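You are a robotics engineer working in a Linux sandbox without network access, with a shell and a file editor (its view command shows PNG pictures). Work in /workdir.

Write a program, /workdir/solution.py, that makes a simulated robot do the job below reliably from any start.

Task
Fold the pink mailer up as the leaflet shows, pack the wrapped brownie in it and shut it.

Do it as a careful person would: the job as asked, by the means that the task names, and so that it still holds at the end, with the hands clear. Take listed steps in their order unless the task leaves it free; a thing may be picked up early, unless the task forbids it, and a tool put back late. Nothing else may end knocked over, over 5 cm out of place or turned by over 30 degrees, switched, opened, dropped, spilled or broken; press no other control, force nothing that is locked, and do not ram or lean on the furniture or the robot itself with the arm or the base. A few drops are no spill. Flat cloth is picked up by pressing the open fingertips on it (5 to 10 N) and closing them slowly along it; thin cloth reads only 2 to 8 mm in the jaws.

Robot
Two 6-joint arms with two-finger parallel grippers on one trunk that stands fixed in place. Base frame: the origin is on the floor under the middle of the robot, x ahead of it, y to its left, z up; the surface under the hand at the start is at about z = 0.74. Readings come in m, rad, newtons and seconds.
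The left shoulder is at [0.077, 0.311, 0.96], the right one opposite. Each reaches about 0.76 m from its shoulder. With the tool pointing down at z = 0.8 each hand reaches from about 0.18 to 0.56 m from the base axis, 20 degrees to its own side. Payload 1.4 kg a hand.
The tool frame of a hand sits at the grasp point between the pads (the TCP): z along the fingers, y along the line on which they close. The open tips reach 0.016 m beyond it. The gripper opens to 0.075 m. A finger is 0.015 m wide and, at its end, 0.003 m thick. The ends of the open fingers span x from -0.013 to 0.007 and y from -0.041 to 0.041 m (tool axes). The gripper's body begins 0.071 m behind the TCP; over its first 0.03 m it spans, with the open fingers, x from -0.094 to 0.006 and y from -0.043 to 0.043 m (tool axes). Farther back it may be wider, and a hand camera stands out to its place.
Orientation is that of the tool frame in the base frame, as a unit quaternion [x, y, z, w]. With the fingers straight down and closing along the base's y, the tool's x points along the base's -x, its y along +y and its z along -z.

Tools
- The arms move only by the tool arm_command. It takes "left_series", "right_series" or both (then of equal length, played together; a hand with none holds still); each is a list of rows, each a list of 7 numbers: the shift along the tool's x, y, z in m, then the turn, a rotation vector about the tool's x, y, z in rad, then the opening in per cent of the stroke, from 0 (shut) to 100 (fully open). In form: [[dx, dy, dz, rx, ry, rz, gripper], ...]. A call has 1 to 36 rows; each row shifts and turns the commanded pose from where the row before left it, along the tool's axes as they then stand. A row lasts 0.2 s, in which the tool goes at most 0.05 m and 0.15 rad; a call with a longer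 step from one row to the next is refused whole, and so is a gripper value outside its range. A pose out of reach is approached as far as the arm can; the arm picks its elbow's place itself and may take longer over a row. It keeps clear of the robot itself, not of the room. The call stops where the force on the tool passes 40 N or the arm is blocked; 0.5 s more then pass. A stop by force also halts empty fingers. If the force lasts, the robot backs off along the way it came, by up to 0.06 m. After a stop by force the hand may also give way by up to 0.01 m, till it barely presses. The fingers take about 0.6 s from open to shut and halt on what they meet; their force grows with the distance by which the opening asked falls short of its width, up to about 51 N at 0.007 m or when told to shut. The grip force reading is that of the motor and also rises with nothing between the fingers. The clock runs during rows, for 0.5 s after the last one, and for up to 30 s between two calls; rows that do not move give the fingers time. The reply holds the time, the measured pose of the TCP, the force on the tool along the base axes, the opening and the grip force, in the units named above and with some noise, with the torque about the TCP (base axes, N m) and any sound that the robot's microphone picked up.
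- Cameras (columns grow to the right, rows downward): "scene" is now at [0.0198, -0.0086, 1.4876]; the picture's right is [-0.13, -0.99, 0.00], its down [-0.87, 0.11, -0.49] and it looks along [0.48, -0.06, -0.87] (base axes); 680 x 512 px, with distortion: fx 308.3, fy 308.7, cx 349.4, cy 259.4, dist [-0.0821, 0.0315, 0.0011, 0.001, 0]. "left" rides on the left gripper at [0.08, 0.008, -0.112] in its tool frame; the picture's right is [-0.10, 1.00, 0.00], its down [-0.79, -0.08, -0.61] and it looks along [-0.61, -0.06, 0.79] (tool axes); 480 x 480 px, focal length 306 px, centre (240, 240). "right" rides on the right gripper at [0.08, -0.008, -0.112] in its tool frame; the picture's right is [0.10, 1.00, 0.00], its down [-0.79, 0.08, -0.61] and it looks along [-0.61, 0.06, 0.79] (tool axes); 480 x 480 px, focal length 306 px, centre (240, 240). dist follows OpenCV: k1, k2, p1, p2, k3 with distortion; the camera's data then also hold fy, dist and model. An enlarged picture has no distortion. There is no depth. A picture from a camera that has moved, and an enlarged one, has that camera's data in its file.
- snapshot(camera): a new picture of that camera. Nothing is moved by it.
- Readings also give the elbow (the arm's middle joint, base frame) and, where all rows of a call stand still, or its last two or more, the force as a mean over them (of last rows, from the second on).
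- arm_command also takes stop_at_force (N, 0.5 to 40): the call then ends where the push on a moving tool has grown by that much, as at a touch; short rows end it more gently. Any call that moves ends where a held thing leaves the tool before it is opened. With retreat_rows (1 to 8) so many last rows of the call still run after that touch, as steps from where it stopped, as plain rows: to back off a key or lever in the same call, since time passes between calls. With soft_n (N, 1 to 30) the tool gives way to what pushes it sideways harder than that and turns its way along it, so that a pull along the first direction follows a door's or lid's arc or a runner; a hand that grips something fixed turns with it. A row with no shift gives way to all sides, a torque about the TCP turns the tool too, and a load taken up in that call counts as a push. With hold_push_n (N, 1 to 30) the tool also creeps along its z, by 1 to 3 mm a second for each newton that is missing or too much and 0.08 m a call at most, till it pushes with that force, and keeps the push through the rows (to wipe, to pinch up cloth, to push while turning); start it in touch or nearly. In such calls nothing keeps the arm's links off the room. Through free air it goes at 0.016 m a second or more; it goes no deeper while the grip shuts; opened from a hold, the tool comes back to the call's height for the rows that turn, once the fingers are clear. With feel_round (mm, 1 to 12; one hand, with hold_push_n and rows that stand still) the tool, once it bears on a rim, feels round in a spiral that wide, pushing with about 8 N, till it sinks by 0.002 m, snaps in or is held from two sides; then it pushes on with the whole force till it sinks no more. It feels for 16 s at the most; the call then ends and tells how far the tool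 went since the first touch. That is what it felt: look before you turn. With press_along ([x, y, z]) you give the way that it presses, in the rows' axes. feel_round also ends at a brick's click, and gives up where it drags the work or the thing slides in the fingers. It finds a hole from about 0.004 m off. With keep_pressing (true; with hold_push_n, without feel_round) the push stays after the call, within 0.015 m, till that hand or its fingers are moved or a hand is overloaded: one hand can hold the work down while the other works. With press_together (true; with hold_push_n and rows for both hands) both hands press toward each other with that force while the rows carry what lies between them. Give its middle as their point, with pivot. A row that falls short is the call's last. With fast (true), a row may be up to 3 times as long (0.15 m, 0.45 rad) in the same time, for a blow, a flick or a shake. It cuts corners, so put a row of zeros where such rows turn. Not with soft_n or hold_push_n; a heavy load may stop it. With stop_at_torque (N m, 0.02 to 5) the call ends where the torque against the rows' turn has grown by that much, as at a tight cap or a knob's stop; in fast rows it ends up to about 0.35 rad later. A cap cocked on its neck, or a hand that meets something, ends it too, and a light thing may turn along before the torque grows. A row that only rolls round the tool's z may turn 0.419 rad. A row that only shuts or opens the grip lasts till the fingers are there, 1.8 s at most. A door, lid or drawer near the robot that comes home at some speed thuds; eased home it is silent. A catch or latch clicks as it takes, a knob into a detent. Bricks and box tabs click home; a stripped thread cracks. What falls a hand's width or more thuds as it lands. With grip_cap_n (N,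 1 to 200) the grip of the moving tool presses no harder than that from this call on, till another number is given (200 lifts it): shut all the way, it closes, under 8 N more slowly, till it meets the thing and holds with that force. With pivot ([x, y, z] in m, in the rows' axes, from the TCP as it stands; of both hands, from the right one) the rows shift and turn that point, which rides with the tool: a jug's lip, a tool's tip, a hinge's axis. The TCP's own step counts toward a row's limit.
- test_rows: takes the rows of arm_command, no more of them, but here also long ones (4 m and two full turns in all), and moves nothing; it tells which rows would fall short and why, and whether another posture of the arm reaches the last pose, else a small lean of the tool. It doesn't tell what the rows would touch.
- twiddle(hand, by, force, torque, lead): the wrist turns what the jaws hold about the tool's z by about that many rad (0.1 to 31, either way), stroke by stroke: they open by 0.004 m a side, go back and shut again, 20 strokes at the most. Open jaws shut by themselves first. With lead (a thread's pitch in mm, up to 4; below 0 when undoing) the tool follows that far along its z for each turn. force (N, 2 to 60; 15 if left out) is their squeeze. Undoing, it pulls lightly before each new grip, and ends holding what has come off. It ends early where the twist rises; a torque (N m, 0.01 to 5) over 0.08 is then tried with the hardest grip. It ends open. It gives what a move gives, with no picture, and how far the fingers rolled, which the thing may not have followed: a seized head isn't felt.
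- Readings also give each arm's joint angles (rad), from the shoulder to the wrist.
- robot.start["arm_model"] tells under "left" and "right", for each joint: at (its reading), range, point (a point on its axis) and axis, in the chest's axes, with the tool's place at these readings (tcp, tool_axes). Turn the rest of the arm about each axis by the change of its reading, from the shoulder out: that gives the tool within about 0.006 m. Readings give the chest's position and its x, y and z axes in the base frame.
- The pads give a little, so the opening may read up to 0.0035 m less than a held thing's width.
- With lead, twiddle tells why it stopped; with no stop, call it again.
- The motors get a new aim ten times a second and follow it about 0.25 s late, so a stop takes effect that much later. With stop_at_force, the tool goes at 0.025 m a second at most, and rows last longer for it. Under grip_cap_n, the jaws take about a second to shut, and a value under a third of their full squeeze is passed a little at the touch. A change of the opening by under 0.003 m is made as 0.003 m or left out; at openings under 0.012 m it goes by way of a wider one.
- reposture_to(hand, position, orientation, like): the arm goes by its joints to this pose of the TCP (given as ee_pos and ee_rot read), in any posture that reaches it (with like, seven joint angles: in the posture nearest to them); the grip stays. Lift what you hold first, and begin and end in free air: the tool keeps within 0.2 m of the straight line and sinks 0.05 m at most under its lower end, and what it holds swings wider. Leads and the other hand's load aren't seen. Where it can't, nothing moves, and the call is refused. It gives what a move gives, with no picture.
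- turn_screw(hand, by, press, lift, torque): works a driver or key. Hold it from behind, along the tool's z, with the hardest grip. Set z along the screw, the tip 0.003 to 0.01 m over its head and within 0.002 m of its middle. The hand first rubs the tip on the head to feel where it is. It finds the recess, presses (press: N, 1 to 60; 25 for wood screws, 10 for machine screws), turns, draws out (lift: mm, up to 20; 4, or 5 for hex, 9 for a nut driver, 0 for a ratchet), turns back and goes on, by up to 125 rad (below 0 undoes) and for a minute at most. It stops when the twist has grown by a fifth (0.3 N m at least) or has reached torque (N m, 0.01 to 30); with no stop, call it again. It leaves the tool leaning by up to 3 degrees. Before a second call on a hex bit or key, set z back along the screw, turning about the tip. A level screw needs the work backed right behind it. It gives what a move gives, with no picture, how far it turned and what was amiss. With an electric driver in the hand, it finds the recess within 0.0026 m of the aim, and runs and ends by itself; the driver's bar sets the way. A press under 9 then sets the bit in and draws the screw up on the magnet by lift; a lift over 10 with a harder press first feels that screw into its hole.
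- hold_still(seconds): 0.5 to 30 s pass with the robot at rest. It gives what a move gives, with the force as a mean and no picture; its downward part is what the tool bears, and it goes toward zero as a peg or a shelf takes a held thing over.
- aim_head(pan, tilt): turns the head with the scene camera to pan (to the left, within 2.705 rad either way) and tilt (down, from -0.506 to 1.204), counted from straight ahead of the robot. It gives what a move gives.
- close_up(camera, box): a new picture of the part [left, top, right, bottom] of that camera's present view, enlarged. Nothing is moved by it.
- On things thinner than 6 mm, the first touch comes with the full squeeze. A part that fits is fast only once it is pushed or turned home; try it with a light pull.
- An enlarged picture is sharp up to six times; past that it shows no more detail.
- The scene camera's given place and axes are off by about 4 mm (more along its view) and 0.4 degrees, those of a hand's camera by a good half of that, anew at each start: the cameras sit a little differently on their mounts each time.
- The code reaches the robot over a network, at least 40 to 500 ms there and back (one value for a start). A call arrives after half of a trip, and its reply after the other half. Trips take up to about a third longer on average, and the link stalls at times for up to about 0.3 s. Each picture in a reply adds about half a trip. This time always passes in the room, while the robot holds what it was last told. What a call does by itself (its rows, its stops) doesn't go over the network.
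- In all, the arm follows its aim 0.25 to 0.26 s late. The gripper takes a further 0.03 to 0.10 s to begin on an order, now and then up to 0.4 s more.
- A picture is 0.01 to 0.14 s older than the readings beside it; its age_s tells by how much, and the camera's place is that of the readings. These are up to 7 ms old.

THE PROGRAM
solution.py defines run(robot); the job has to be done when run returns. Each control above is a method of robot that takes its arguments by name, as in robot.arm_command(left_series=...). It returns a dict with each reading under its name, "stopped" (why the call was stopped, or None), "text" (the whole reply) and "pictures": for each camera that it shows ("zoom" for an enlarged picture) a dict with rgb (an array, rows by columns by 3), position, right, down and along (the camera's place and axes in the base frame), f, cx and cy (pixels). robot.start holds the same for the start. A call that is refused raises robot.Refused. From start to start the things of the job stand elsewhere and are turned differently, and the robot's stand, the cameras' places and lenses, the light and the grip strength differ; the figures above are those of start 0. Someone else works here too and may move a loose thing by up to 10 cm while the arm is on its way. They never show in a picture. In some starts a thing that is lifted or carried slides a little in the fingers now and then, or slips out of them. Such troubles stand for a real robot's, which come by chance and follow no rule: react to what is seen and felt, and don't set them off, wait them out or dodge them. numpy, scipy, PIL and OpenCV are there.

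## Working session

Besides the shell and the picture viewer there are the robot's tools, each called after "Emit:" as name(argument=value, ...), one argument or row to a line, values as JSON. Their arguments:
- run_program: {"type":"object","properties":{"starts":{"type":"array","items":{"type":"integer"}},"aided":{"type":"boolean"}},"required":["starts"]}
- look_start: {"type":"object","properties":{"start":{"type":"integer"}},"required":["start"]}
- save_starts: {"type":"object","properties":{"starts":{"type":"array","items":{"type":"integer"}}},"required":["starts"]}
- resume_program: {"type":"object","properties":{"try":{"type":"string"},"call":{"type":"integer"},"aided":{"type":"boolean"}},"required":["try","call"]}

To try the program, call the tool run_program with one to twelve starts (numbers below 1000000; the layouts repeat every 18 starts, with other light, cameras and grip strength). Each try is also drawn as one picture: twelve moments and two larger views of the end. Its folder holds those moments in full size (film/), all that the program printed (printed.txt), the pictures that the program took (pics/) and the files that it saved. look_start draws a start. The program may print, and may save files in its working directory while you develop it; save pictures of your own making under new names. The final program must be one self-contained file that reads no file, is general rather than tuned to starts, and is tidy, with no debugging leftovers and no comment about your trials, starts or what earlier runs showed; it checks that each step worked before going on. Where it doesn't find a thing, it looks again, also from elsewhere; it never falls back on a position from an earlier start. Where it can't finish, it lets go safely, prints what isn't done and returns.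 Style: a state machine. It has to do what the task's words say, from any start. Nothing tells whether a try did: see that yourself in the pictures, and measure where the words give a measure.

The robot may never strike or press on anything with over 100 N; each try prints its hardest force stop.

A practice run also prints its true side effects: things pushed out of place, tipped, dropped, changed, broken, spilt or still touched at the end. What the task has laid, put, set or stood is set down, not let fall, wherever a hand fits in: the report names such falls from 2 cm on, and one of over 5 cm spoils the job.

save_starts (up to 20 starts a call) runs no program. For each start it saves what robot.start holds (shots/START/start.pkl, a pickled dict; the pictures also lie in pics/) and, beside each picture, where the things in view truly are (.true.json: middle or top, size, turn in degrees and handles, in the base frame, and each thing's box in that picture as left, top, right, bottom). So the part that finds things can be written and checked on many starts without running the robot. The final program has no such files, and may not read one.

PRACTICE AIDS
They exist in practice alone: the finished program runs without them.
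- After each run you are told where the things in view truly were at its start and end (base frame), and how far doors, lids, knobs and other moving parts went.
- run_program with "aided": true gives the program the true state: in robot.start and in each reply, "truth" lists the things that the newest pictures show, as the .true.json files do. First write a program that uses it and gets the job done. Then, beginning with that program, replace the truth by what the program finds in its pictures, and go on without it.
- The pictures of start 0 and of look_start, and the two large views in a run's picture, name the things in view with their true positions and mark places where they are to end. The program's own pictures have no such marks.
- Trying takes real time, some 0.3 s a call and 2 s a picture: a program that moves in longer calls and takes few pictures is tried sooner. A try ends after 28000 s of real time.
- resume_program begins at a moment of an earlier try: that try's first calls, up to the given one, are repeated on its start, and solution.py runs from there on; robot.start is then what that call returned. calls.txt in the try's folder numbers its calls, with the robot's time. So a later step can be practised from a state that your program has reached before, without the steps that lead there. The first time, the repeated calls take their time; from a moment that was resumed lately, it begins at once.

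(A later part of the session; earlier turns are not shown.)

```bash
        self.robot, self.hands, self.eyes = robot, Hands(robot), Eyes(robot)
        self.left, self.right = self.hands.both

    @property
    def mailer(self):
        return self.eyes.mailer

    def at(self, arm, point, lean, gap=0):
        """Pose with a finger's end at this point: the outer finger of this gap, or the inner one of a gap below 0."""
        place = pose(np.array(point) * [arm.side, 1, 1] * MM, rot(-Z * SQUARE) @ leaning(arm, *lean))
        return self.mailer.frame @ place @ pose(Y * arm.side * gap / 2 * MM)

    def along(self, arm, direction):
        return self.mailer.frame[:3, :3] @ (np.array(direction, float) * [arm.side, 1, 1])

    def beside(self, arm, T, shift):
        return shifted(T, self.along(arm, shift) * MM)

    def lag(self, arm):
        """By how many mm the fingertips have fallen short of their goal."""
        return np.linalg.norm(arm.goal[:3, 3] - arm.tip[:3, 3]) / MM

    def go(self, arm, *steps):
        self.hands.move({arm: list(steps)})

    def glide(self, arm, *steps):
        self.hands.glide({arm: list(steps)})

    def place(self, arm, *steps):
        self.hands.place({arm: list(steps)})

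    def leave(self, arm, shift):
        """Stop pushing and move off."""
        self.go(arm, Step(rows=2), Step(self.beside(arm, arm.goal, shift)))

    def let_go(self, arm, opening, distance=90):
        """Stop pushing, open, and draw back along the fingers."""
        self.go(arm, Step(arm.tip, rows=2))
        self.hands.grip(arm, opening)
        self.go(arm, Step(backed(arm.goal, distance)))

    def park(self, *arms):
        """Move out sideways, then to where the hands hide nothing."""
        paths = {}
        for arm in arms:
            x, y, z = arm.goal[:3, 3]
            aside = pose([min(x, 0.45), -arm.side * max(-arm.side * y, 0.22), max(z, TABLE_Z + 0.13)], leaning(arm, 20, 15, 0))
            rest = pose([0.27, -0.33 * arm.side, TABLE_Z + 0.19], leaning(arm, 0, 0, 0))
            paths[arm] = [Step(aside, 25)] * (z < TABLE_Z + 0.18) + [Step(rest, 35)]
        self.hands.move(paths)

    def hold_down(self, arm, point, lean, force, above=60):
        """Press the flat card onto the table with shut fingers."""
        self.go(arm, Step(self.at(arm, (*point, above), lean), 30, 0))
        self.glide(arm, Step(self.at(arm, (*point, 11), lean), 15))
        self.go(arm, Step(self.at(arm, (*point, 3), lean), 4), Step(push=-force * Z, rows=2))

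    def pinch(self, arm, point, lean, opening):
        """Take a standing panel between the fingers."""
        target = self.at(arm, point, lean)
        self.go(arm, Step(backed(target, 85), 25, opening))
        self.glide(arm, Step(target, 15))
        self.hands.grip(arm, 0)
        require(arm.gap > 1.2, "the fingers missed the card")

    def calibrate(self, arms, views):
        """Learn the arms' errors from their own cameras' views of the flat blank; tells whether it lay still."""
        middle = on_table([np.clip(self.mailer.x[0], 0.34, 0.4), np.clip(self.mailer.x[1], -0.05, 0.1), SQUARE])
        before = {arm: arm.terms for arm in arms}
        for arm in arms:
            seen, ends = [], ([], [])
            for point, lean in views:
                target = pose(apply(middle, np.array(point) * [arm.side, 1, 1] * MM), leaning(arm, *lean))
                if not arm.reaches(target):
                    continue
                self.glide(arm, Step(target, 25, OPEN), Step())
                picture = Picture(self.robot.snapshot(camera=arm.name)["pictures"][arm.name], gripper=True)
                arm.refine(arm.q, picture.pose @ inv(arm.mount), 30)
                picture.pose = arm.camera
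                camera = self.mailer.locate_camera(picture, 0.01, 0.1, (40, 30, 20, 14, 8, 5, 3, 3))
                if camera is not None and np.linalg.norm(camera[:3, 3] - picture.pose[:3, 3]) < 0.035:
                    seen.append((arm.q, arm.way, camera))
                    arm.calibrate(seen)
                for found, corner in zip(ends, TIP_CORNERS):
                    found.append(finger_end(picture, picture.pixels(apply(inv(arm.mount), corner))))
            arm.find_tips(picture, [[end for end in found if end is not None] for found in ends])
            arm.known = len(seen) if seen and arm.calibrate(seen) < 0.002 else 0
            self.park(arm)
        if self.eyes.measure() > 0.002:
            for arm in arms:
                arm.terms, arm.known = before[arm], 0
                arm.goal = arm.tip
        return all(arm.known >= 0.6 * len(views) for arm in arms)

    def short_of_leaflet(self, x):
        """This place for the flat blank, or as much nearer the robot as keeps its lid off what stands behind."""
        room, edge = self.eyes.table.room(), RIM[RIM_PANEL == NAMES.index("tuck")]
        places = [x - X * back for back in np.arange(0, 0.06, 0.003)]
        return next((p for p in places if room(apply(on_table(p), edge)) > 0.006), places[-1])

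    def drag_to(self, target):
        """Slide and turn the blank, stage by stage, under a finger of each hand."""
        for _ in range(10):
            miss = target - self.mailer.x
            miss[2] = (miss[2] + np.pi) % (2 * np.pi) - np.pi
            if (np.abs(miss) < [0.009, 0.012, 3 * DEG]).all():
                return
            goal = self.mailer.x + miss / max(1, abs(miss[2]) / (28 * DEG), np.linalg.norm(miss[:2]) / 0.16)
            self.drag(self.short_of_leaflet(goal) if self.mailer["back"] < 30 else goal)
            self.eyes.measure()
        raise Trouble("the blank does not follow the fingers")

    def drag(self, goal, force=14):
        start, end, half = (on_table(x) for x in (self.mailer.x, goal, (self.mailer.x + goal) / 2))
        moves = fold(self.mailer.angles)
        spots = np.array([spot for name, spots in PRESS_SPOTS.items() if moves[name][2, 2] > 0.99 for spot in spots])
        strokes = {}
        for arm in self.hands.both:
            ideal = [np.clip(half[0, 3] - 0.01, 0.31, 0.42), min(half[1, 3] - 0.145 * arm.side, 0.36), TABLE_Z]
            for spot in sorted(spots, key=lambda spot: np.linalg.norm(apply(half, spot) - ideal)):
                x, y, _ = apply(half, spot)
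                R = leaning(arm, ramp(-y * arm.side, [0.14, 0.38], [45, 0]), ramp(x, [0.3, 0.5], [0, 25]), 0)
                strokes[arm] = [pose(apply(frame, spot), R) for frame in (start, end)]
                if all(arm.reaches(T) and T[0, 3] > 0.285 for T in strokes[arm]):
                    break
            else:
                raise Trouble("the blank is out of reach")
        self.hands.move({arm: [Step(backed(a, 70), 30, 0)] for arm, (a, _) in strokes.items()})
        self.hands.glide({arm: [Step(shifted(a, 0.01 * Z), 15)] for arm, (a, _) in strokes.items()})
        self.hands.move({arm: [Step(a, 4), Step(push=-force * Z, rows=2)] for arm, (a, _) in strokes.items()})
        rows = int(max(np.linalg.norm(b[:3, 3] - a[:3, 3]) for a, b in strokes.values()) / 0.008) + 1
        paths = {}
        for arm, (a, b) in strokes.items():
            pull = force * (SLIDING * unit(b[:3, 3] - a[:3, 3] + 1e-9) - Z)
            paths[arm] = [Step(push=pull, rows=2), Step(b, 8, push=pull, rows=rows), Step(push=-force * Z, rows=2),
                          Step(rows=2), Step(backed(b, 70))]
        self.hands.move(paths)
        self.mailer.x = np.array(goal)

    def scoop(self, arm, name, edge):
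        """Push an open finger against a flat flap's edge and bend the flap up; tells whether it stays up."""
        u, v = edge
        lean, flap = (10, 0, 0), "right " + name
        for force in (6, 7.5, 6, 9, 7.5):
            if self.mailer[f"{arm.name} {name}"] > 11:
                break
            self.go(arm, Step(self.at(arm, (u + 7, v, 50), lean, OPEN), 30, OPEN))
            self.place(arm, Step(self.at(arm, (u + 6, v, 7), lean, OPEN), 12))
            self.go(arm, Step(self.at(arm, (u + 6, v, 0), lean, OPEN), 3, push=-2 * Z, rows=3),
                    Step(self.at(arm, (u - 2, v, 0), lean, OPEN), 3, push=self.along(arm, (-2, 0, -2))),
                    Step(self.at(arm, (u, v, 0.5), lean, OPEN), 3, push=self.along(arm, (-force, 0, -1.5)), rows=3))
            arc = []
            for t in np.linspace(0, 45, 7)[1:]:
                push = turned(flap, (-force * ramp(t, [15, 40], [1, 0.6]), 0, ramp(t, [0, 10], [0, 1.1])), {flap: t})
                arc.append(Step(self.at(arm, on(flap, (u, v, 0.5), {flap: t}), lean, OPEN), 10, push=self.along(arm, push)))
            self.go(arm, *arc)
            self.go(arm, Step(rows=2), Step(self.beside(arm, arm.goal, (20, 0, 12)), 10), Step(self.at(arm, (u + 90, v - 20, 80), (20, 10, 0), OPEN)))
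            self.eyes.measure({f"{arm.name} {name}": 18})
        require(self.mailer[f"{arm.name} {name}"] > 11, f"the {name} does not come up")

    def fold_ear(self, arm, which):
        """Fold an ear in, and so much farther that it springs back to about square."""
        name, ear = f"{arm.name} {which} ear", f"right {which} ear"

        def step(angle, force):
            angles = {"front": 90, "back": self.mailer["back"], ear: angle}
            if which == "back":
                lean = [ramp(angle, [90, 135], ends) for ends in ((45, 15), (30, 45), (0, 30))]
            else:
                lean = ramp(angle, [130, 165], [60, 65]), 3, 0
            point = on(ear, (123, 78 if which == "back" else -78, ramp(angle, [90, 165], [-4, -1])), angles)
            return Step(self.at(arm, point, lean), 12, 0, self.along(arm, turned(ear, (0, 0, force), angles)))

        for force in (1.1, 2, 3):
            if self.mailer[name] > 76:
                break
            first = min(self.mailer[name], 70) - 22
            near = self.beside(arm, step(first, 0).pose, (50, 0, 25))
            self.go(arm, Step(self.beside(arm, near, (20, -40 if which == "back" else 0, 15)), 25, 0), Step(near))
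            self.glide(arm, step(first, 0))
            self.go(arm, *[step(angle, force) for angle in np.r_[np.linspace(first, 90, 9)[1:], np.linspace(90, 165, 7)[1:]]])
            self.go(arm, *[step(angle, max(0, angle - 90) / 70) for angle in np.linspace(165, 70, 7)[1:]])
            self.leave(arm, (70, 0, 30))
            self.eyes.measure({"back": self.mailer["back"], name: 88})
        require(self.mailer[name] > 76, f"the {name} does not stay in")

    def roll_side(self, arm, holder):
        """Raise a side wall and roll its inner half over the ears, between the open fingers."""
        def step(outer, over):
            top = ramp(over, [0, 26, 113, 159, 180], [0, 13, 99, 99, 70])
            angles = {"right outer": outer, "right top": top, "right inner": over - top}
            point = on("right inner", (ramp(over, [30, 90], [185, 199]), -5, -1.5), angles)
            reach = point - (90.5, -5, 37)            # from where the other finger bears on the outer wall
            out, gap = min(60, np.arctan2(reach[2], -reach[0]) / DEG), np.linalg.norm(reach)
            if over < 60:
                out, gap = ramp(outer, [0, 45], [57, 60]), ramp(outer + over, [40, 110], [0, 58])
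            if out < -4:
                out, gap = -4, (60 - point[2]) * 0.07 - reach[0]
            point[2] = max(point[2], 4)
            push = turned("right inner", (0, 0, ramp(over, [10, 25, 90, 150, 165], [1.2, 3, 2.2, 2.2, 0])), angles)
            push = push * [ramp(over, [90, 115], [1, 0]), 1, 1] - Z * ramp(over, [105, 120, 150, 162], [0, 3, 3, 0])
            return Step(self.at(arm, point, (out, ramp(outer, [0, 60], [0, 30]), 0), -gap), 8, gap, self.along(arm, push))

        name, lean, level = arm.name + " outer", (57, 0, 0), holder.goal
        self.go(arm, Step(self.at(arm, (235, -25, 40), lean), 25, 0))
        self.glide(arm, Step(self.at(arm, (228, -35, 4), lean), 10))
        tilt = turn_about(apply(self.mailer.frame, [-0.088 * arm.side, 0, 0]), -self.mailer.frame[:3, 1] * arm.side * 7 * DEG)
        self.go(holder, Step(rows=2), Step(shifted(tilt @ level, 0.003 * Z), 4, rows=4), Step(rows=2))
        self.go(arm, Step(self.at(arm, (185, -25, 4), lean), 8))
        self.go(holder, Step(level, 4, rows=4), Step(push=-5 * Z, rows=2))
        self.eyes.measure({name: max(self.mailer[name], 8)})
        require(self.mailer[name] > 3 and holder.gap > 1.2, "the side flap did not come up")
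        self.go(arm, *[step(t, min(8, t / 2)) for t in range(0, 91, 10)], *[step(90, over) for over in range(20, 91, 10)])
        self.go(arm, *[step(90, over) for over in range(100, 151, 10)])
        self.go(arm, *[step(90, over) for over in (156, 162, 168, 174, 180, 180)])
        self.mailer.angles.update(zip((name, arm.name + " top", arm.name + " inner"), LOCKED))

    def lock_side(self, arm):
        """Pinch the rolled wall lightly and draw it down, till its tabs click into the floor."""
        before, lean = self.hands.clicks, (0, 35, 0)
        for squeeze, push in ((4, 10), (6, 14), (10, 20), (4, 12)):
            self.go(arm, Step(self.at(arm, (85, 0, 21), lean), 6, min(arm.grip, 20), rows=2), Step(rows=2))
            self.hands.grip(arm, 0, squeeze)
            require(5 < arm.gap < 16, "the side wall is not between the fingers")
            self.go(arm, Step(push=-push * Z, rows=3), Step(push=-push * Z, rows=2))
            self.go(arm, Step(arm.tip, rows=2))
            if self.hands.clicks > before:
                return
            self.hands.grip(arm, arm.gap + 5)
        raise Trouble("the tabs did not click")

    def take_brownie(self, tilts):
        """Grip it gently, the hand tilted along it by one of these angles; returns its pose in the hand."""
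        arm, place = self.right, on_table(self.eyes.brownie)
        for tilt, turn in itertools.product(tilts, (0, np.pi)):
            lying = place @ pose(R=rot(Z * turn))
            grasp = lying @ pose([-0.004, 0, 0.011], facing(-Z, -X) @ rot(-Y * tilt * DEG))
            if arm.reaches(grasp) and arm.reaches(backed(grasp, 70)):
                break
        else:
            raise Trouble("the brownie is out of reach")
        self.go(arm, Step(shifted(backed(grasp, 70), 0.03 * Z), 25, OPEN))
        self.place(arm, Step(backed(grasp, 40), 15))
        self.glide(arm, Step(grasp, 10))
        self.hands.grip(arm, 38, GENTLE)
        require(self.holds_brownie, "the fingers missed the brownie")
        self.in_hand = inv(grasp) @ lying

    @property
    def holds_brownie(self):
        return self.right.grip == 38 and 47 < self.right.gap < 58

    def set_brownie(self, x, height):
        """Carry it at this height to x and set it down."""
        arm = self.right
        ends = [on_table(x + Z * turn) @ inv(self.in_hand) for turn in (0, np.pi)]
        end = min(ends, key=lambda T: (not arm.reaches(T), np.linalg.norm(gap6(arm.goal, T)[3:])))
        self.go(arm, Step(shifted(arm.goal, Z * (end[2, 3] + height - arm.goal[2, 3])), 8), Step(shifted(end, Z * height), 15))
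        require(self.holds_brownie, "the brownie slipped")
        self.place(arm, Step(shifted(end, 0.004 * Z), 8))
        self.go(arm, Step(end, 3), Step(rows=2))
        self.hands.grip(arm, OPEN, GENTLE)
        self.go(arm, Step(backed(end, 70), 15))
        self.hands.grip(arm, OPEN)

    def bear_on(self, arm, step, stages, force, most, others=lambda value: {}):
        """Follow step(value, force) stage by stage, bearing on the card as hard as it needs; returns that force."""
        for values in stages:
            self.hands.move({arm: [step(value, force) for value in values], **others(values[-1])})
            direction = unit(step(values[-1], 2).push - step(values[-1], 1).push)
            for _ in range(4):
                behind = (arm.goal[:3, 3] - arm.tip[:3, 3]) @ direction
                force = float(np.clip(force + 0.7 * arm.stiffness(direction) * behind, 0.5, most))
                if behind < 0.0025:
                    break
                self.go(arm, *[step(values[-1], force)] * 2)
        return force

    def on_tuck(self, arm, lid, tuck, push, gap=None):
        """The near finger on the tuck and the far one behind the lid; push is along the tuck and onto it."""
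        angles, lean = {"back": 90, "lid": lid, "tuck": tuck}, (42, ramp(lid, [0, 70], [ramp(tuck, [0, 112], [0, -6]), 35]), 90)
        point = on("tuck", (-15, 259, -ramp(tuck, [0, 60, 90, 110], [7, 4.5, 4, 3])), angles)
        if gap is None:
            normal, across = turned("lid", -Z, angles), rot(-Z * SQUARE) @ leaning(self.right, *lean) @ -Y
            gap = (normal @ (on("lid", (0, 200, 0), angles) - point) + ramp(lid, [40, 70], [3, 0])) / (normal @ across)
        return Step(self.at(arm, point, lean, -gap), 8, gap, self.along(arm, turned("tuck", (0, *push), angles)))

    def on_lid(self, arm, lid, near, gap, force):
        """The far finger on the lid, near its front edge."""
        angles = {"back": 90, "lid": lid}
        return Step(self.at(arm, on("lid", (-15, 194, -3.5), angles), (42, near, 90), gap), 6, gap,
                    self.along(arm, turned("lid", (0, 0, force), angles)))

    def squeeze_wing(self, arm):
        """Fold a wing right over onto the lid, so that it springs back to a little past square."""
        def step(angle):
            angles = {"back": 90, "right wing": angle}
            point = on("right wing", (ramp(angle, [90, 150], [116, 110]), 170, 0), angles) + Y * ramp(angle, [0, 70, 110], [4, 2.5, 0])
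            gap = max(ramp(angle, [110, 140], [70, 58.5]) - point[1], 4)
            push = turned("right wing", (0, 0, ramp(angle, [0, 12], [0, 2.1])), angles)
            push *= ramp(angle, [140, 165], [1, 0]), ramp(angle, [110, 135], [1, 0]), 1
            return Step(self.at(arm, point, (ramp(angle, [60, 150], [60, 77]), 0, 90), -gap), 8, gap, self.along(arm, push))

        self.go(arm, Step(self.at(arm, (150, 60, 135), ON_LID), grip=8), Step(self.at(arm, (145, 72, 130), ON_LID)))
        self.glide(arm, step(-12))
        self.go(arm, *map(step, np.linspace(0, 90, 10)))
        self.go(arm, *map(step, np.linspace(100, 165, 8)))
        self.hands.grip(arm, 0, 20)
        require(4 < arm.gap < 12, f"the {arm.name} wing is not between the fingers")
        self.mailer.angles[arm.name + " wing"] = 172

    def release_wing(self, arm):
        self.hands.grip(arm, 12)
        self.go(arm, Step(self.at(arm, (46, 60, 114), (75, 0, 90), 66), 8, 66), Step(self.at(arm, (100, 62, 122), (68, 0, 90), 66), 12),
                Step(self.at(arm, (150, 58, 130), ON_LID, 66)))
        self.mailer.angles[arm.name + " wing"] = 103
E
cat > src/f_states.py <<'E'


# --------------------------------------------------------------- the states

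class Job(Bench):
    """The state machine. Each state does one step, checks it, and returns the next state."""

    def __init__(self, robot):
        super().__init__(robot)
        self.state, self.setbacks, self.packed = self.find_things, 0, False

    def run(self):
        while self.state:
            self.advance()

    def advance(self):
        try:
            self.state = self.state()
        except (Trouble, self.robot.Refused) as trouble:
            print(f"{self.state.__name__}: {trouble}")
            self.setbacks += 1
            self.state = self.recover if self.setbacks < SETBACKS else self.give_up if self.state != self.give_up else None

    def find_things(self):
        self.park(*self.hands.both)
        for pan in (0, 0.4, -0.4):
            self.eyes.face(pan)
            self.mailer.search(self.eyes.view, np.arange(-180, 180, 4) * DEG)
            self.eyes.mailer = self.eyes.fit_mailer(self.mailer, [])
            if self.mailer.met > 0.5 and self.eyes.find_brownie():
                break
        else:
            raise Trouble("the mailer and the brownie are not both to be seen")
        self.eyes.face()
        self.eyes.measure()
        self.eyes.true_up()
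        self.eyes.map_table()
        return self.clear_brownie

    def brownie_spot(self):
        """A place for the brownie that is clear of the blank's way and of the hands' work: its own, if that will do."""
        goal = self.short_of_leaflet(FLAT_PLACE) if self.mailer["back"] < 30 else WORK_PLACE
        way = [shape for t in np.linspace(0, 1, 9) for shape in outlines(on_table(self.mailer.x + t * (goal - self.mailer.x)), self.mailer.angles)]
        room = self.eyes.table.room(way)
        spots = [np.array([x, y, SQUARE]) for x in np.arange(0.5, 0.551, 0.01) for y in np.arange(-0.36, -0.179, 0.01)]

        def cost(x):
            corners = block(on_table(x), 0.1, 0.06, 0)
            return 5 * max(0, 0.03 - room(corners)) + np.linalg.norm(x[:2] - (0.52, -0.205))

        corners = block(on_table(self.eyes.brownie), *BROWNIE)
        if corners[:, 0].min() > 0.468 and corners[:, 1].max() < -0.135 and room(corners) > 0.008:
            return self.eyes.brownie
        return min(spots, key=cost)

    def clear_brownie(self):
        require(self.eyes.find_brownie(), "the brownie is not to be seen")
        self.spot = self.brownie_spot()
        if self.spot is self.eyes.brownie:
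            return self.square_up
        if not self.right.known:
            require(self.calibrate([self.right], VIEWS[:5]), "the right hand's camera did not agree with the scene")
            return self.clear_brownie
        self.take_brownie((0, 12, -15, -28))
        self.set_brownie(self.spot, 0.012)
        self.park(self.right)
        require(self.eyes.brownie_near(self.spot), "the brownie is not where it was put")
        self.eyes.measure()
        return self.square_up

    def square_up(self):
        if self.mailer["back"] > 10:
            return self.raise_back
        self.drag_to(self.short_of_leaflet(FLAT_PLACE))
        if min(self.left.known, self.right.known) < 6:
            self.park(*self.hands.both)
            self.eyes.measure()
            require(self.calibrate(self.hands.both, VIEWS), "the hands' cameras did not agree with the scene")
        return self.lift_wing

    def lift_wing(self):
        """Bend the left wing up, to get a finger under the lid."""
        self.hold_down(self.right, (15, 165), (30, 20, 0), 22)
        self.eyes.measure()
        self.scoop(self.left, "wing", (126, 180))
        self.leave(self.right, (20, -20, 40))
        return self.raise_back

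    def raise_back(self):
        """Swing the lid and the back wall up, and so far over that the wall springs back to nearly upright."""
        arm, holder = self.left, self.right

        def step(angle, share=1.0):
            angles = {"back": angle, "lid": share * ramp(angle, [0, 10, 100, 125], [0, 5, 5, 0])}
            point = on("lid", (ramp(angle, [0, 10, 30, 60, 120], [108, 95, 80, 70, 50]), ramp(angle, [0, 90, 130], [175, 150, 104]), -4), angles)
            lean = ramp(angle, [0, 15, 50, 110], [57, 72, 72, 50]), ramp(angle, [90, 120], [0, -5]), 0
            push = turned("lid", (0, 0, share * ramp(angle, [100, 130, 140, 160], [1.3, 3.3, 4, 27])), angles)
            return Step(self.at(arm, np.maximum(point, (-999, -999, 5)), lean), 12, 0, self.along(arm, push))

        def come_behind():
            entry = step(self.mailer["back"] - 15, 0)
            self.go(arm, Step(self.beside(arm, entry.pose, (110, 0, 0)), 25, 0))
            self.glide(arm, entry)

        if self.mailer["back"] < 35:
            self.hold_down(holder, (45, -20), (35, ramp(self.mailer.x[0], [0.29, 0.34], [10, 25]), 90), 22, 45)
            self.eyes.measure()
            if self.mailer["back"] < 20:
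                self.go(arm, Step(self.at(arm, (150, 175, 35), (57, 0, 0)), grip=0))
                self.place(arm, Step(self.at(arm, (138, 175, 5), (57, 0, 0)), 10))
                self.go(arm, Step(self.at(arm, (108, 175, 5), (57, 0, 0)), 4, push=self.along(arm, -X)))
            else:
                come_behind()
            self.go(arm, *map(step, np.arange(max(self.mailer["back"] - 15, 4), 101, 4)),
                    *[step(angle, max(0, angle - 52) / 48) for angle in np.linspace(100, 42, 10)[1:]])
            self.leave(holder, (0, 0, 30))
            self.hold_down(holder, (145, 5), (50, 5, 0), 22, 33)
        else:
            self.hold_down(holder, (145, 5), (50, 5, 0), 22)
            come_behind()
        self.eyes.measure({"back": max(self.mailer["back"], 49)})
        require(self.mailer["back"] > 30, "the lid did not come up")
        self.go(arm, *[step(angle, ramp(angle, [50, 90], [0, 1])) for angle in np.linspace(self.mailer["back"] - 7, 140, 18)[1:]])
        self.go(arm, *map(step, (147, 147, 153, 153, 160, 160, 160, 160)))
        self.go(arm, *[step(angle, ramp(angle, [75, 115], [0, 1])) for angle in np.linspace(160, 62, 18)[1:]])
        self.leave(arm, (110, 0, 0))
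        self.leave(holder, (30, 0, 50))
        self.go(arm, Step(self.at(arm, (200, 0, 100), (45, 0, 0)), 30))
        self.eyes.measure({"back": 84, "left back ear": -18, "right back ear": -18})
        require(self.mailer["back"] > 70, "the back wall does not stay up")
        return self.bend_front

    def bend_front(self):
        """Get a finger under the front wall by way of its ear, and bend the wall so that it stays off the table."""
        arm, holder, lean = self.right, self.left, (65, 0, 0)
        self.drag_to(WORK_PLACE)
        self.hold_down(holder, (15, -18), (45, 0, 90), 22)
        self.eyes.measure()
        if self.mailer["front"] > 18:
            return self.raise_front

        def step(angle, share=1.0):
            point = np.maximum(on("front", (70, -106, -2), {"front": angle}), (-999, -999, 3))
            push = turned("front", (0, 0, share * ramp(angle, [0, 10], [0, 6.5])), {"front": angle})
            lean = ramp(angle, [0, 15, 60], [65, 68, 62]), 0, ramp(angle, [15, 60], [0, -20])
            return Step(self.at(arm, point, lean, OPEN), 8, OPEN, self.along(arm, push))

        self.scoop(arm, "front ear", (137.4, -80))
        self.go(arm, Step(self.at(arm, (158, -95, 30), lean, OPEN), grip=OPEN))
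        self.place(arm, Step(self.at(arm, (146, -95, 4), lean, OPEN), 10))
        self.go(arm, Step(self.at(arm, (92, -106, 3), lean, OPEN), 6, push=self.along(arm, -X)))
        self.go(arm, Step(self.at(arm, (72, -106, 3), lean, OPEN), 4, push=self.along(arm, -4 * X)))
        self.go(arm, *map(step, np.linspace(0, 30, 7)[1:]))
        self.go(arm, *map(step, np.linspace(30, 62, 6)[1:]))
        self.go(arm, *[step(angle, max(0, angle - 30) / 32) for angle in np.linspace(62, 20, 5)[1:]])
        self.leave(arm, (90, 0, 25))
        self.eyes.measure({"front": 27, "right front ear": 17})
        require(self.mailer["front"] > 18, "the front wall does not stay off the table")
        return self.raise_front

    def raise_front(self):
        """Close the right hand on the front wall, so that it holds it upright."""
        arm = self.right

        def step(angle):
            u, v, w = on("front", (40, -114.5, 0), {"front": angle})
            gap = np.clip(-v - 45, 0, OPEN) if angle < 90 else 7
            return Step(self.at(arm, (u, v - 2 * (angle == 90), max(w - 26, 7)), ON_WALL, -gap), 8, gap,
                        self.along(arm, Y * ramp(angle, [15, 30, 70, 90], [0, 4, 3, 0])))

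        first = np.clip(self.mailer["front"] - 15, 15, 45)
        entry = self.beside(arm, step(first).pose, (0, -7, 0))
        self.go(arm, Step(self.beside(arm, entry, (60, 0, 70)), 25, OPEN))
        self.glide(arm, Step(entry, 8, step(first).grip))
        self.go(arm, *map(step, np.linspace(first, 60, 7)))
        self.go(arm, *map(step, (70, 80, 90)), Step(rows=2))
        self.hands.grip(arm, 0)
        self.go(arm, Step(push=-6 * Z, rows=2))
        require(1.2 < arm.gap < 5, "the front wall is not between the fingers")
        self.leave(self.left, (70, 0, 70))
        self.go(self.left, Step(self.at(self.left, (190, -30, 80), (50, 0, 30)), 25))
        self.eyes.measure({"back": self.mailer["back"], "front": 89})
        require(self.mailer["front"] > 78, "the front wall is not upright")
        return self.fold_left_ears

    def fold_left_ears(self):
        """Fold them in, draw the back wall upright by its ear, and pinch the tips of both: that holds both walls."""
        arm, ear = self.left, "right back ear"
        for which in ("front", "back"):
            self.fold_ear(arm, which)

        def on_ear(angle):
            return self.at(arm, on(ear, (119, 86, 1.5), {"back": angle, ear: 90}), (0, 45 - (92 - angle) * 0.7, 0))

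        now = self.mailer["back"]
        self.go(arm, Step(self.beside(arm, backed(on_ear(now), 60), (50, 0, 10)), 25, 38), Step(backed(on_ear(now), 60)))
        self.glide(arm, Step(on_ear(now), 15))
        self.hands.grip(arm, 0, 4)
        require(arm.gap > 1.2, "the fingers missed the back ear")
        self.go(arm, *[Step(on_ear(angle), 6, push=self.along(arm, (0, -0.5, -1))) for angle in np.linspace(now, 94, 5)[1:]])
        self.hands.grip(arm, 19)
        self.go(arm, Step(self.at(arm, (85.2, 15, 19), (0, 42, 0)), 8), Step(rows=2))
        self.hands.grip(arm, 0, 4)
        self.go(arm, Step(shifted(arm.tip, -0.003 * Z), 4, push=-3 * Z, rows=3))
        self.hands.grip(arm, 0)
        require(arm.gap > 1.2, "the fingers missed the ears")
        self.let_go(self.right, 30)
        self.go(self.right, Step(self.at(self.right, (190, -40, 100), (50, 0, 30)), 25))
        self.eyes.measure({"back": 90, "front": 89})
        require(min(self.mailer["back"], self.mailer["front"]) > 83, "the pinched ears do not hold the walls upright")
        return self.fold_right_side

    def fold_right_side(self):
        for which in ("front", "back"):
            self.fold_ear(self.right, which)
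        self.roll_side(self.right, self.left)
        self.lock_side(self.right)
        self.hands.grip(self.right, 0)
        self.go(self.right, Step(push=-5 * Z, rows=2))
        self.let_go(self.left, 26)
        return self.fold_left_side

    def fold_left_side(self):
        """The right hand holds the locked wall; the left bends its wing out of the way, and rolls and locks its side."""
        arm, lean = self.left, (35, 35, 0)
        if self.right.grip:
            self.pinch(self.right, (85, 5, 22), (0, 38, 0), 30)
            self.go(self.right, Step(push=-5 * Z, rows=2))
        self.go(arm, Step(self.at(arm, (190, -20, 110), lean), 25))
        self.eyes.measure({name: self.mailer[name] for name in ("left wing", "left front ear", "left back ear")})
        require(min(self.mailer["left front ear"], self.mailer["left back ear"]) > 70, "the left ears have come out")
        if self.mailer["left wing"] > 3:
            self.go(arm, Step(self.at(arm, (130, 0, 130), lean), 25, 0), Step(self.at(arm, (116, 40, 122), lean)),
                    Step(self.at(arm, (114, 88, 120), lean), 8, push=self.along(arm, 2 * Y)))
            self.go(arm, Step(self.at(arm, (130, 30, 122), lean), 15), Step(self.at(arm, (190, 0, 90), lean), 25))
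            self.mailer.angles["left wing"] = -2
        self.roll_side(arm, self.right)
        self.lock_side(arm)
        for arm in self.hands.both:
            self.let_go(arm, 24, 80)
            self.go(arm, Step(self.at(arm, (200, -30, 130), (30, 15, 60)), 25))
        self.eyes.measure({"left outer": 90, "right outer": 90})
        require(min(self.mailer["left outer"], self.mailer["right outer"]) > 80, "a side wall has sprung open")
        return self.pack

    def slide_back(self):
        """If the box has strayed, take it by a side wall and slide it to where the work is done."""
        if (np.abs(self.mailer.x - WORK_PLACE) > [0.022, 0.03, 9 * DEG]).any():
            arm = self.left if self.mailer.x[1] > 0 else self.right
            self.pinch(arm, (85, -10, 40), (0, ramp(self.mailer.x[0], [0.3, 0.38], [15, 35]), 0), 34)
            self.go(arm, Step(on_table(WORK_PLACE) @ inv(self.mailer.frame) @ arm.goal, 8, push=-Z), Step(rows=2))
            self.let_go(arm, 24, 70)
            self.park(arm)
            self.mailer.x = WORK_PLACE.copy()
            self.eyes.measure()

    def brownie_inside(self):
        return (np.abs(apply(inv(self.mailer.frame), np.r_[self.eyes.brownie[:2], TABLE_Z])[:2]) < (0.04, 0.035)).all()

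    def pack(self):
        """Set the brownie on the box's floor."""
        arm, lean = self.right, (12, 18, 90)
        self.slide_back()
        self.park(arm)
        require(self.eyes.find_brownie(), "the brownie is not to be seen")
        if not self.brownie_inside():
            self.take_brownie((12,))
            self.go(arm, Step(shifted(arm.goal, 0.015 * Z), 10), Step(self.at(arm, (215, -10, 35), lean), 15))
            self.eyes.measure()
            require(self.holds_brownie, "the brownie slipped")
            self.go(arm, Step(self.at(arm, (170, -15, 95), lean)), Step(self.at(arm, (4, -8, 92), lean)))
            require(self.holds_brownie, "the brownie slipped")
            self.place(arm, Step(self.at(arm, (4, 13, 26), lean), 10))
            self.go(arm, Step(self.at(arm, (4, 14, 22), lean), 3, rows=2))
            self.hands.grip(arm, 59, GENTLE)
            self.go(arm, Step(self.at(arm, (4, -8, 92), lean), 15), Step(self.at(arm, (170, -30, 120), (20, 10, 90)), 25))
            self.hands.grip(arm, 59)
            self.eyes.measure()
            require(self.eyes.brownie_near(self.mailer.x) and self.brownie_inside(), "the brownie is not in the box")
        self.packed = True
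        return self.fold_wings

    def fold_wings(self):
        left, right = self.hands.both
        self.go(left, Step(self.at(left, (170, 0, 140), (45, 0, 90)), 25, 38))
        self.pinch(left, (50, 56.5, 115), ON_LID, 38)
        self.go(right, Step(self.at(right, (170, 0, 140), (45, 0, 90)), 25, 8))
        self.eyes.measure()
        self.squeeze_wing(right)
        self.hands.grip(left, 9)
        self.go(left, Step(self.at(left, (140, 57, 135), ON_LID)))
        self.squeeze_wing(left)
        self.release_wing(right)
        self.eyes.measure({"right wing": 103})
        require(self.mailer["right wing"] > 88, "the wing does not stay in")
        return self.shut_lid

    def shut_lid(self):
        """Fold the tuck over, and swing the lid down by it, so that it enters behind the front wall."""
        arm, holder, lean = self.right, self.left, (55, -2, 0)
        entry = self.on_tuck(arm, 0, -15, (0, 0), 30)
        self.go(arm, Step(self.at(arm, (150, 60, 190), (50, 3, 90)), 25, 30), Step(self.beside(arm, entry.pose, (120, 0, -10))))
        self.glide(arm, entry)
        self.bear_on(arm, lambda t, force: self.on_tuck(arm, 0, t, (0, force * min(1, t / 12)), None if t > 85 else 30 + t / 8.5),
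                     [(0, 8, 16, 24), (32, 40, 48), (56, 64, 72), (80, 88, 96), (104, 112)], 4, 10,
                     lambda t: {holder: [Step(push=self.along(holder, 3 * max(0, np.cos(t * DEG)) * Y), rows=3)]})
        require(self.lag(arm) < 18, "the tuck did not fold")
        self.release_wing(holder)
        self.mailer.angles["tuck"] = 114
        self.eyes.measure()
        self.go(holder, Step(self.at(holder, (150, 85, 100), (55, 0, 45)), grip=0), Step(self.at(holder, (110, 90, 40), lean)),
                Step(self.at(holder, (10, 76, 12), lean)))
        self.place(holder, Step(self.at(holder, (10, 64.5, 6), lean), 6))
        self.go(holder, Step(self.at(holder, (10, 64.5, 2), lean), 3, push=-10 * Z, rows=3))
        self.eyes.measure()
        force = self.bear_on(arm, lambda lid, force: self.on_tuck(arm, lid, 114, (force, 4.5)),
                             [(5, 10, 15), (20, 25, 30), (35, 40, 45), (50, 55), (60, 65), (68, 71)], 3, 8)
        require(self.lag(arm) < 14, "the tuck did not go in")
        self.go(arm, self.on_lid(arm, 73, 20, 48, force), self.on_lid(arm, 76, 5, 60, force))
        self.go(arm, self.on_lid(arm, 90, 5, 60, 6), self.on_lid(arm, 90, 5, 60, 12), Step(push=-12 * Z, rows=3))
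        self.leave(arm, (30, 0, 70))
        self.leave(holder, (90, 30, 40))
        self.mailer.angles.update(lid=90, tuck=90)
        return self.check_shut

    def check_shut(self):
        self.park(*self.hands.both)
        self.eyes.measure({"lid": 90})
        require(self.mailer["lid"] > 86, "the lid is not shut")
        print("The brownie is packed and the mailer is shut.")

    def free_hands(self):
        """Set down what is held, let go, and get clear."""
        if self.holds_brownie:
            self.set_brownie(self.spot, max(0.012, self.right.goal[2, 3] - TABLE_Z))
        for arm in self.hands.both:
            arm.goal, arm.push = arm.tip, np.zeros(3)
            if arm.goal[2, 3] < TABLE_Z + 0.25 and abs(arm.goal[1, 3] - self.mailer.x[1]) < 0.3:
                self.let_go(arm, min(arm.gap + 16, OPEN), 80)
            self.park(arm)

    def recover(self):
        """Let go, see how far the job has got, and take it up from there."""
        self.free_hands()
        if self.eyes.table is None:
            return self.find_things
        raise SystemExit

    def give_up(self):
        print("Not done.")
        self.free_hands()


def run(robot):
    Job(robot).run()
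E
python3 - <<'E'
s=open('/workdir/src/b_arm.py').read()
s=s.replace('''TIP_CORNER = np.array([0.0045, 0.0397, 0.0157])       # what the hand camera sees of an open finger's end
''','''TIP_CORNERS = np.array([(0.0045, y, 0.0157) for y in (-0.0397, 0.0397)])   # what its camera sees of an open hand's ends
''')
s=s.replace('''        """Fit the arm's errors to (joints, ways, true camera pose) triples."""''','''        """Fit the arm's errors to (joints, ways, true camera pose) triples; returns the usual miss that is left."""''')
s=s.replace('''        return fit.fun[:6 * len(views)].reshape(-1, 6) / weight
''','''        return np.median(np.linalg.norm((fit.fun[:6 * len(views)].reshape(-1, 6) / weight)[:, :3], axis=1))

    def find_tips(self, picture, ends):
        """Place the fingertips by the pixels at which the hand's camera has seen the end of each."""
        if all(ends):
            seen = np.array([np.median(pixels, 0) for pixels in ends])
            fit = least_squares(lambda x: (picture.pixels(apply(inv(self.mount), TIP_CORNERS + x)) - seen).ravel(), np.zeros(3))
            self.tip_from_camera = inv(self.mount) @ pose(TIP + fit.x)
            self.goal = self.tip
''')
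s=s.replace("        self.adrift = False\n        self.drag","        self.adrift = False\n        self.known = 0                                # pictures that its calibration rests on\n        self.drag")
open('/workdir/src/b_arm.py','w').write(s)
s=open('/workdir/src/e_job.py').read()
s=s.replace('''ramp = np.interp
''','''# Spots at which a finger can press on the flat blank.
PRESS_SPOTS = {name: [(u * MM, v * MM, CARD) for u in range(-190, 191, 10) for v in range(-100, 261, 10)
                      if cv2.pointPolygonTest(np.float32(outline), (u, v), True) > 12] for name, (*_, outline) in PANELS.items()}
SLIDING = 0.38                                        # friction of the card on the table
GENTLE = 4                                            # N of grip that leave no dent in the brownie
LOCKED = 90, 81, 99                                   # the creases of a side wall whose tabs are home
ON_WALL, ON_LID = (38, 0, 90), (60, 0, 90)            # leans for pinching the front wall and the standing lid
SETBACKS = 10
ramp = np.interp
''')
open('/workdir/src/e_job.py','w').write(s)
E
cat > dev/hook.py <<'E'


# ---- dev hooks
import pickle,glob,os,time,sys,traceback
np.set_printoptions(precision=1,suppress=True,linewidth=220)
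SHORT={'pink mailer':'box','wrapped brownie':'brownie'}
KNOWN={'t','chest position','chest axes','head pan, tilt'}
ab=lambda n:''.join(w[0] for w in n.split()).upper() if ' ' in n else n
LOGF=open('log.txt','a')
def log(*a):print(*a,file=LOGF,flush=True)
class Spy:
    def __init__(s,robot): s.r=robot;s.start=robot.start;s.Refused=robot.Refused;s.n=0;s.truth={};s.said={};s.t=robot.start.get('t',0);s.eat(robot.start)
    def eat(s,r):
        for t in r.get('truth',[]):
            n=t['name'];n=SHORT.get(n,n.replace('pink mailer ','').replace(' wall','').replace('lid wing','wing').replace(' flap',''));s.truth[n]=dict(t,n=s.n)
        s.t=r.get('t',s.t);s.last=r
    def __getattr__(s,k):
        f=getattr(s.r,k)
        def g(**kw):
            s.n+=1;r=f(**kw);s.eat(r)
            snd=[l[:230] for l in r['text'].split('\n') if l.split(':')[0] not in KNOWN and not l.startswith(('left_','right_','right joints','left joints'))] if k=='arm_command' else []
            if snd:log('   >>',s.n,snd)
            return r
        return g
    def ang(s):
        o=''
        for k in('box','brownie'):
            b=s.truth.get(k)
            if b:
                v=np.r_[np.array(b['centre'])*1000,b['yaw'],b['tilt']]
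                if np.abs(v-s.said.get(k,0)).max()>1.5:s.said[k]=v;o+='%s(%.0f,%.0f,%.0f,%.0f,%.0f) '%(k,*v)
        return o+' '.join('%s=%.0f%s'%(ab(n),s.truth[n]['now'],'' if s.truth[n]['n']==s.n else '?') for n in NAMES if n in s.truth and 'now' in s.truth[n] and abs(s.truth[n]['now']-s.said.get(n,0))>=2 and not s.said.update({n:s.truth[n]['now']}))
JOB=[None]
def where():
    return '/'.join('%s:%d'%(f.name,f.lineno) for f in traceback.extract_stack()[:-2] if f.name not in('run','advance','go','glide','place','move','<module>','g','w') and 'solution' in f.filename)[-44:]
def _wrap(cls,name,after):
    f=getattr(cls,name)
    def w(s,*a,**k):
        try:r=f(s,*a,**k)
        except Trouble:after(s,None,*a,**k);raise
        after(s,r,*a,**k);return r
    setattr(cls,name,w)
def _hands(H,arms):
    J=JOB[0];B=inv(J.mailer.frame);f=lambda v:'(%.0f,%.0f,%.0f)'%tuple(v*1000)
    log(H.robot.n,where(),*['%s%s m%s g%.0f'%(a.name[0].upper(),f(apply(B,a.tip[:3,3])),f(B[:3,:3]@(a.tip[:3,3]-a.goal[:3,3])),a.gap) for a in arms],H.robot.ang())
_wrap(Hands,'move',lambda H,r,paths:_hands(H,paths))
_wrap(Hands,'grip',lambda H,r,arm,*a:_hands(H,[arm]))
def _fit(E,m,guess,unknown):
    if m is None:return
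    T=E.robot.truth;b=T.get('box');p=E.zoom
    e='' if not b else 'err%s '%((m.x-[*b['centre'][:2],b['yaw']*DEG])*[1000,1000,1/DEG])
    log(E.robot.n,'SEE',where()[-30:],m.x*[1000,1000,1/DEG],e+'met%.2f wr%.2f'%(m.met,m.wrong),' '.join('%s%.0f'%(ab(n),m[n])+('/%.0f'%T[n]['now'] if n in T else '') for n in NAMES[1:] if n in unknown or n in T and T[n]['n']==E.robot.n and abs(T[n]['now']-m[n])>6))
    im=p.rgb[...,::-1].copy()
    for o in outlines(m.frame,m.angles):cv2.polylines(im,[np.int32(p.project(o)*16)],True,(0,255,0),1,cv2.LINE_AA,4)
    cv2.putText(im,'%d %s'%(E.robot.n,JOB[0].state.__name__),(5,25),0,.8,(0,255,255),2);cv2.imwrite('s%04d.jpg'%E.robot.n,im)
_wrap(Eyes,'fit_mailer',_fit)
def _br(E,r,*a):
    b=E.robot.truth.get('brownie');log(E.robot.n,'BROWNIE',r,'%.2f'%E.score,r and E.brownie*[1000,1000,1/DEG],b and (b['centre'],b['yaw'],b['tilt']))
_wrap(Eyes,'brownie_near',_br)
_wrap(Bench,'calibrate',lambda J,r,arms,views:log('CAL',r,[(a.known,(inv(a.tip_from_camera)@inv(a.mount)@pose(TIP))[:3,3]*-1000,a.terms[:3]*1000,a.terms[6:12]*1000) for a in arms]))
def plain(o):return {k:v for k,v in o.__dict__.items() if k not in('robot','chain','hands','eyes','left','right','both','state','reply','zoom')}
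def pack_(o):
    if isinstance(o,(Picture,Mailer,Table,Plan,Chain)):return ('@',type(o).__name__,{k:pack_(v) for k,v in o.__dict__.items() if not(isinstance(o,Picture) and k in('rgb','red','blue','rosy','brown','level','free')) and k!='source'})
    return {k:pack_(v) for k,v in o.items()} if isinstance(o,dict) else o
def unpack_(o):
    if isinstance(o,tuple) and len(o)==3 and isinstance(o[0],str) and o[0]=='@':x=object.__new__(globals()[o[1]]);x.__dict__.update(unpack_(o[2]));return x
    return {k:unpack_(v) for k,v in o.items()} if isinstance(o,dict) else o
def save(J):
    spy=J.robot;r=J.hands.reply
    d=dict(n=spy.n,t=spy.t,truth=spy.truth,state=J.state.__name__,job=plain(J),eyes=plain(J.eyes),hands=plain(J.hands),arms=[dict(plain(a),chain=a.chain) for a in J.hands.both],q=r['right_joint angles']+r['left_joint angles'])
    d['arms']=[pack_(a) for a in d['arms']]
    pickle.dump(pack_(d),open('/workdir/state/%s_%d_%.1f_%d.pkl'%(d['state'],spy.n,spy.t,time.time()*1e6%1e12),'wb'))
def restore(robot):
    st=robot.start;best=None
    for f in sorted(glob.glob('/workdir/state/*.pkl'),key=os.path.getmtime):
        if abs(float(f.split('_')[-2])-st['t'])>40:continue
        d=pickle.load(open(f,'rb'));e=np.abs(np.array(d['q'])-(st['right_joint angles']+st['left_joint angles'])).max()+.002*abs(d['t']-st['t'])+100*np.abs(np.array(d['arms'][0]['chain'][2]['at'])-START_AT(st,d)).max()
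        if best is None or e<=best[0]:best=(e,f,d)
    e,f,d=best;log('restored',f,'%.4f'%e);spy=Spy(robot);spy.n=d['n'];spy.truth={**d['truth']};spy.eat(st)
    def new(cls,x):o=object.__new__(cls);o.__dict__.update(unpack_(x));o.robot=spy;return o
    J=new(Job,d['job']);J.eyes=new(Eyes,d['eyes']);H=J.hands=new(Hands,d['hands']);H.both=H.left,H.right=J.left,J.right=tuple(new(Arm,a) for a in d['arms'])
    H.take(dict(st,text=''));J.state=getattr(J,FORCE or d['state']);return J
START_AT=lambda st,d:np.array(d['arms'][0]['chain'][2]['at'])
FORCE=None;STOP=None;MAXSET=2
def run(robot):
    J=JOB[0]=restore(robot) if robot.start['t']>1 else Job(Spy(robot));s0=J.setbacks;path=[]
    try:
        while J.state and J.state.__name__!=STOP:
            if path:save(J)
            path.append('%s@%d'%(J.state.__name__[:9],J.robot.n));log('==',J.state.__name__,'call',J.robot.n,'t',J.robot.t);k=J.setbacks;J.advance()
            if J.setbacks>k:log('!! SETBACK',J.robot.n)
            if J.setbacks-s0>=MAXSET:save(J);path.append('%s@%d'%(J.state.__name__[:9],J.robot.n));break
        else:
            if J.state:save(J)
    except BaseException:log(traceback.format_exc());print(traceback.format_exc()[-600:])
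    print(*path,J.robot.n)
E
cat > dev/mk.sh <<'E'
#!/bin/bash
# mk.sh 'python settings'  -> dev build ; mk.sh final -> plain build
cd /workdir
if [ "$1" = final ]; then cat src/[a-f]_*.py > solution.py; else (cat src/[a-f]_*.py dev/hook.py; echo "$1") > solution.py; fi
python3 -m py_compile solution.py
E
mkdir -p old/state; mv state/* old/state/; mv dev/exp_base.py dev/e.py dev/e_front.py old/; sed -i 's/\[a-e\]_/[a-f]_/' dev/lib.py; dev/mk.sh 'MAXSET=1'; python3 -c "import solution"; rm -f log.txt
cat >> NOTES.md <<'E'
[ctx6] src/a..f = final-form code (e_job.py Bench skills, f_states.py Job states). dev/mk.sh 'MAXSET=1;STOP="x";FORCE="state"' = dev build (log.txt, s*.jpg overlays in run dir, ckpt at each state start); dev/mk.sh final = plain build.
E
```

```text
(no output)
```

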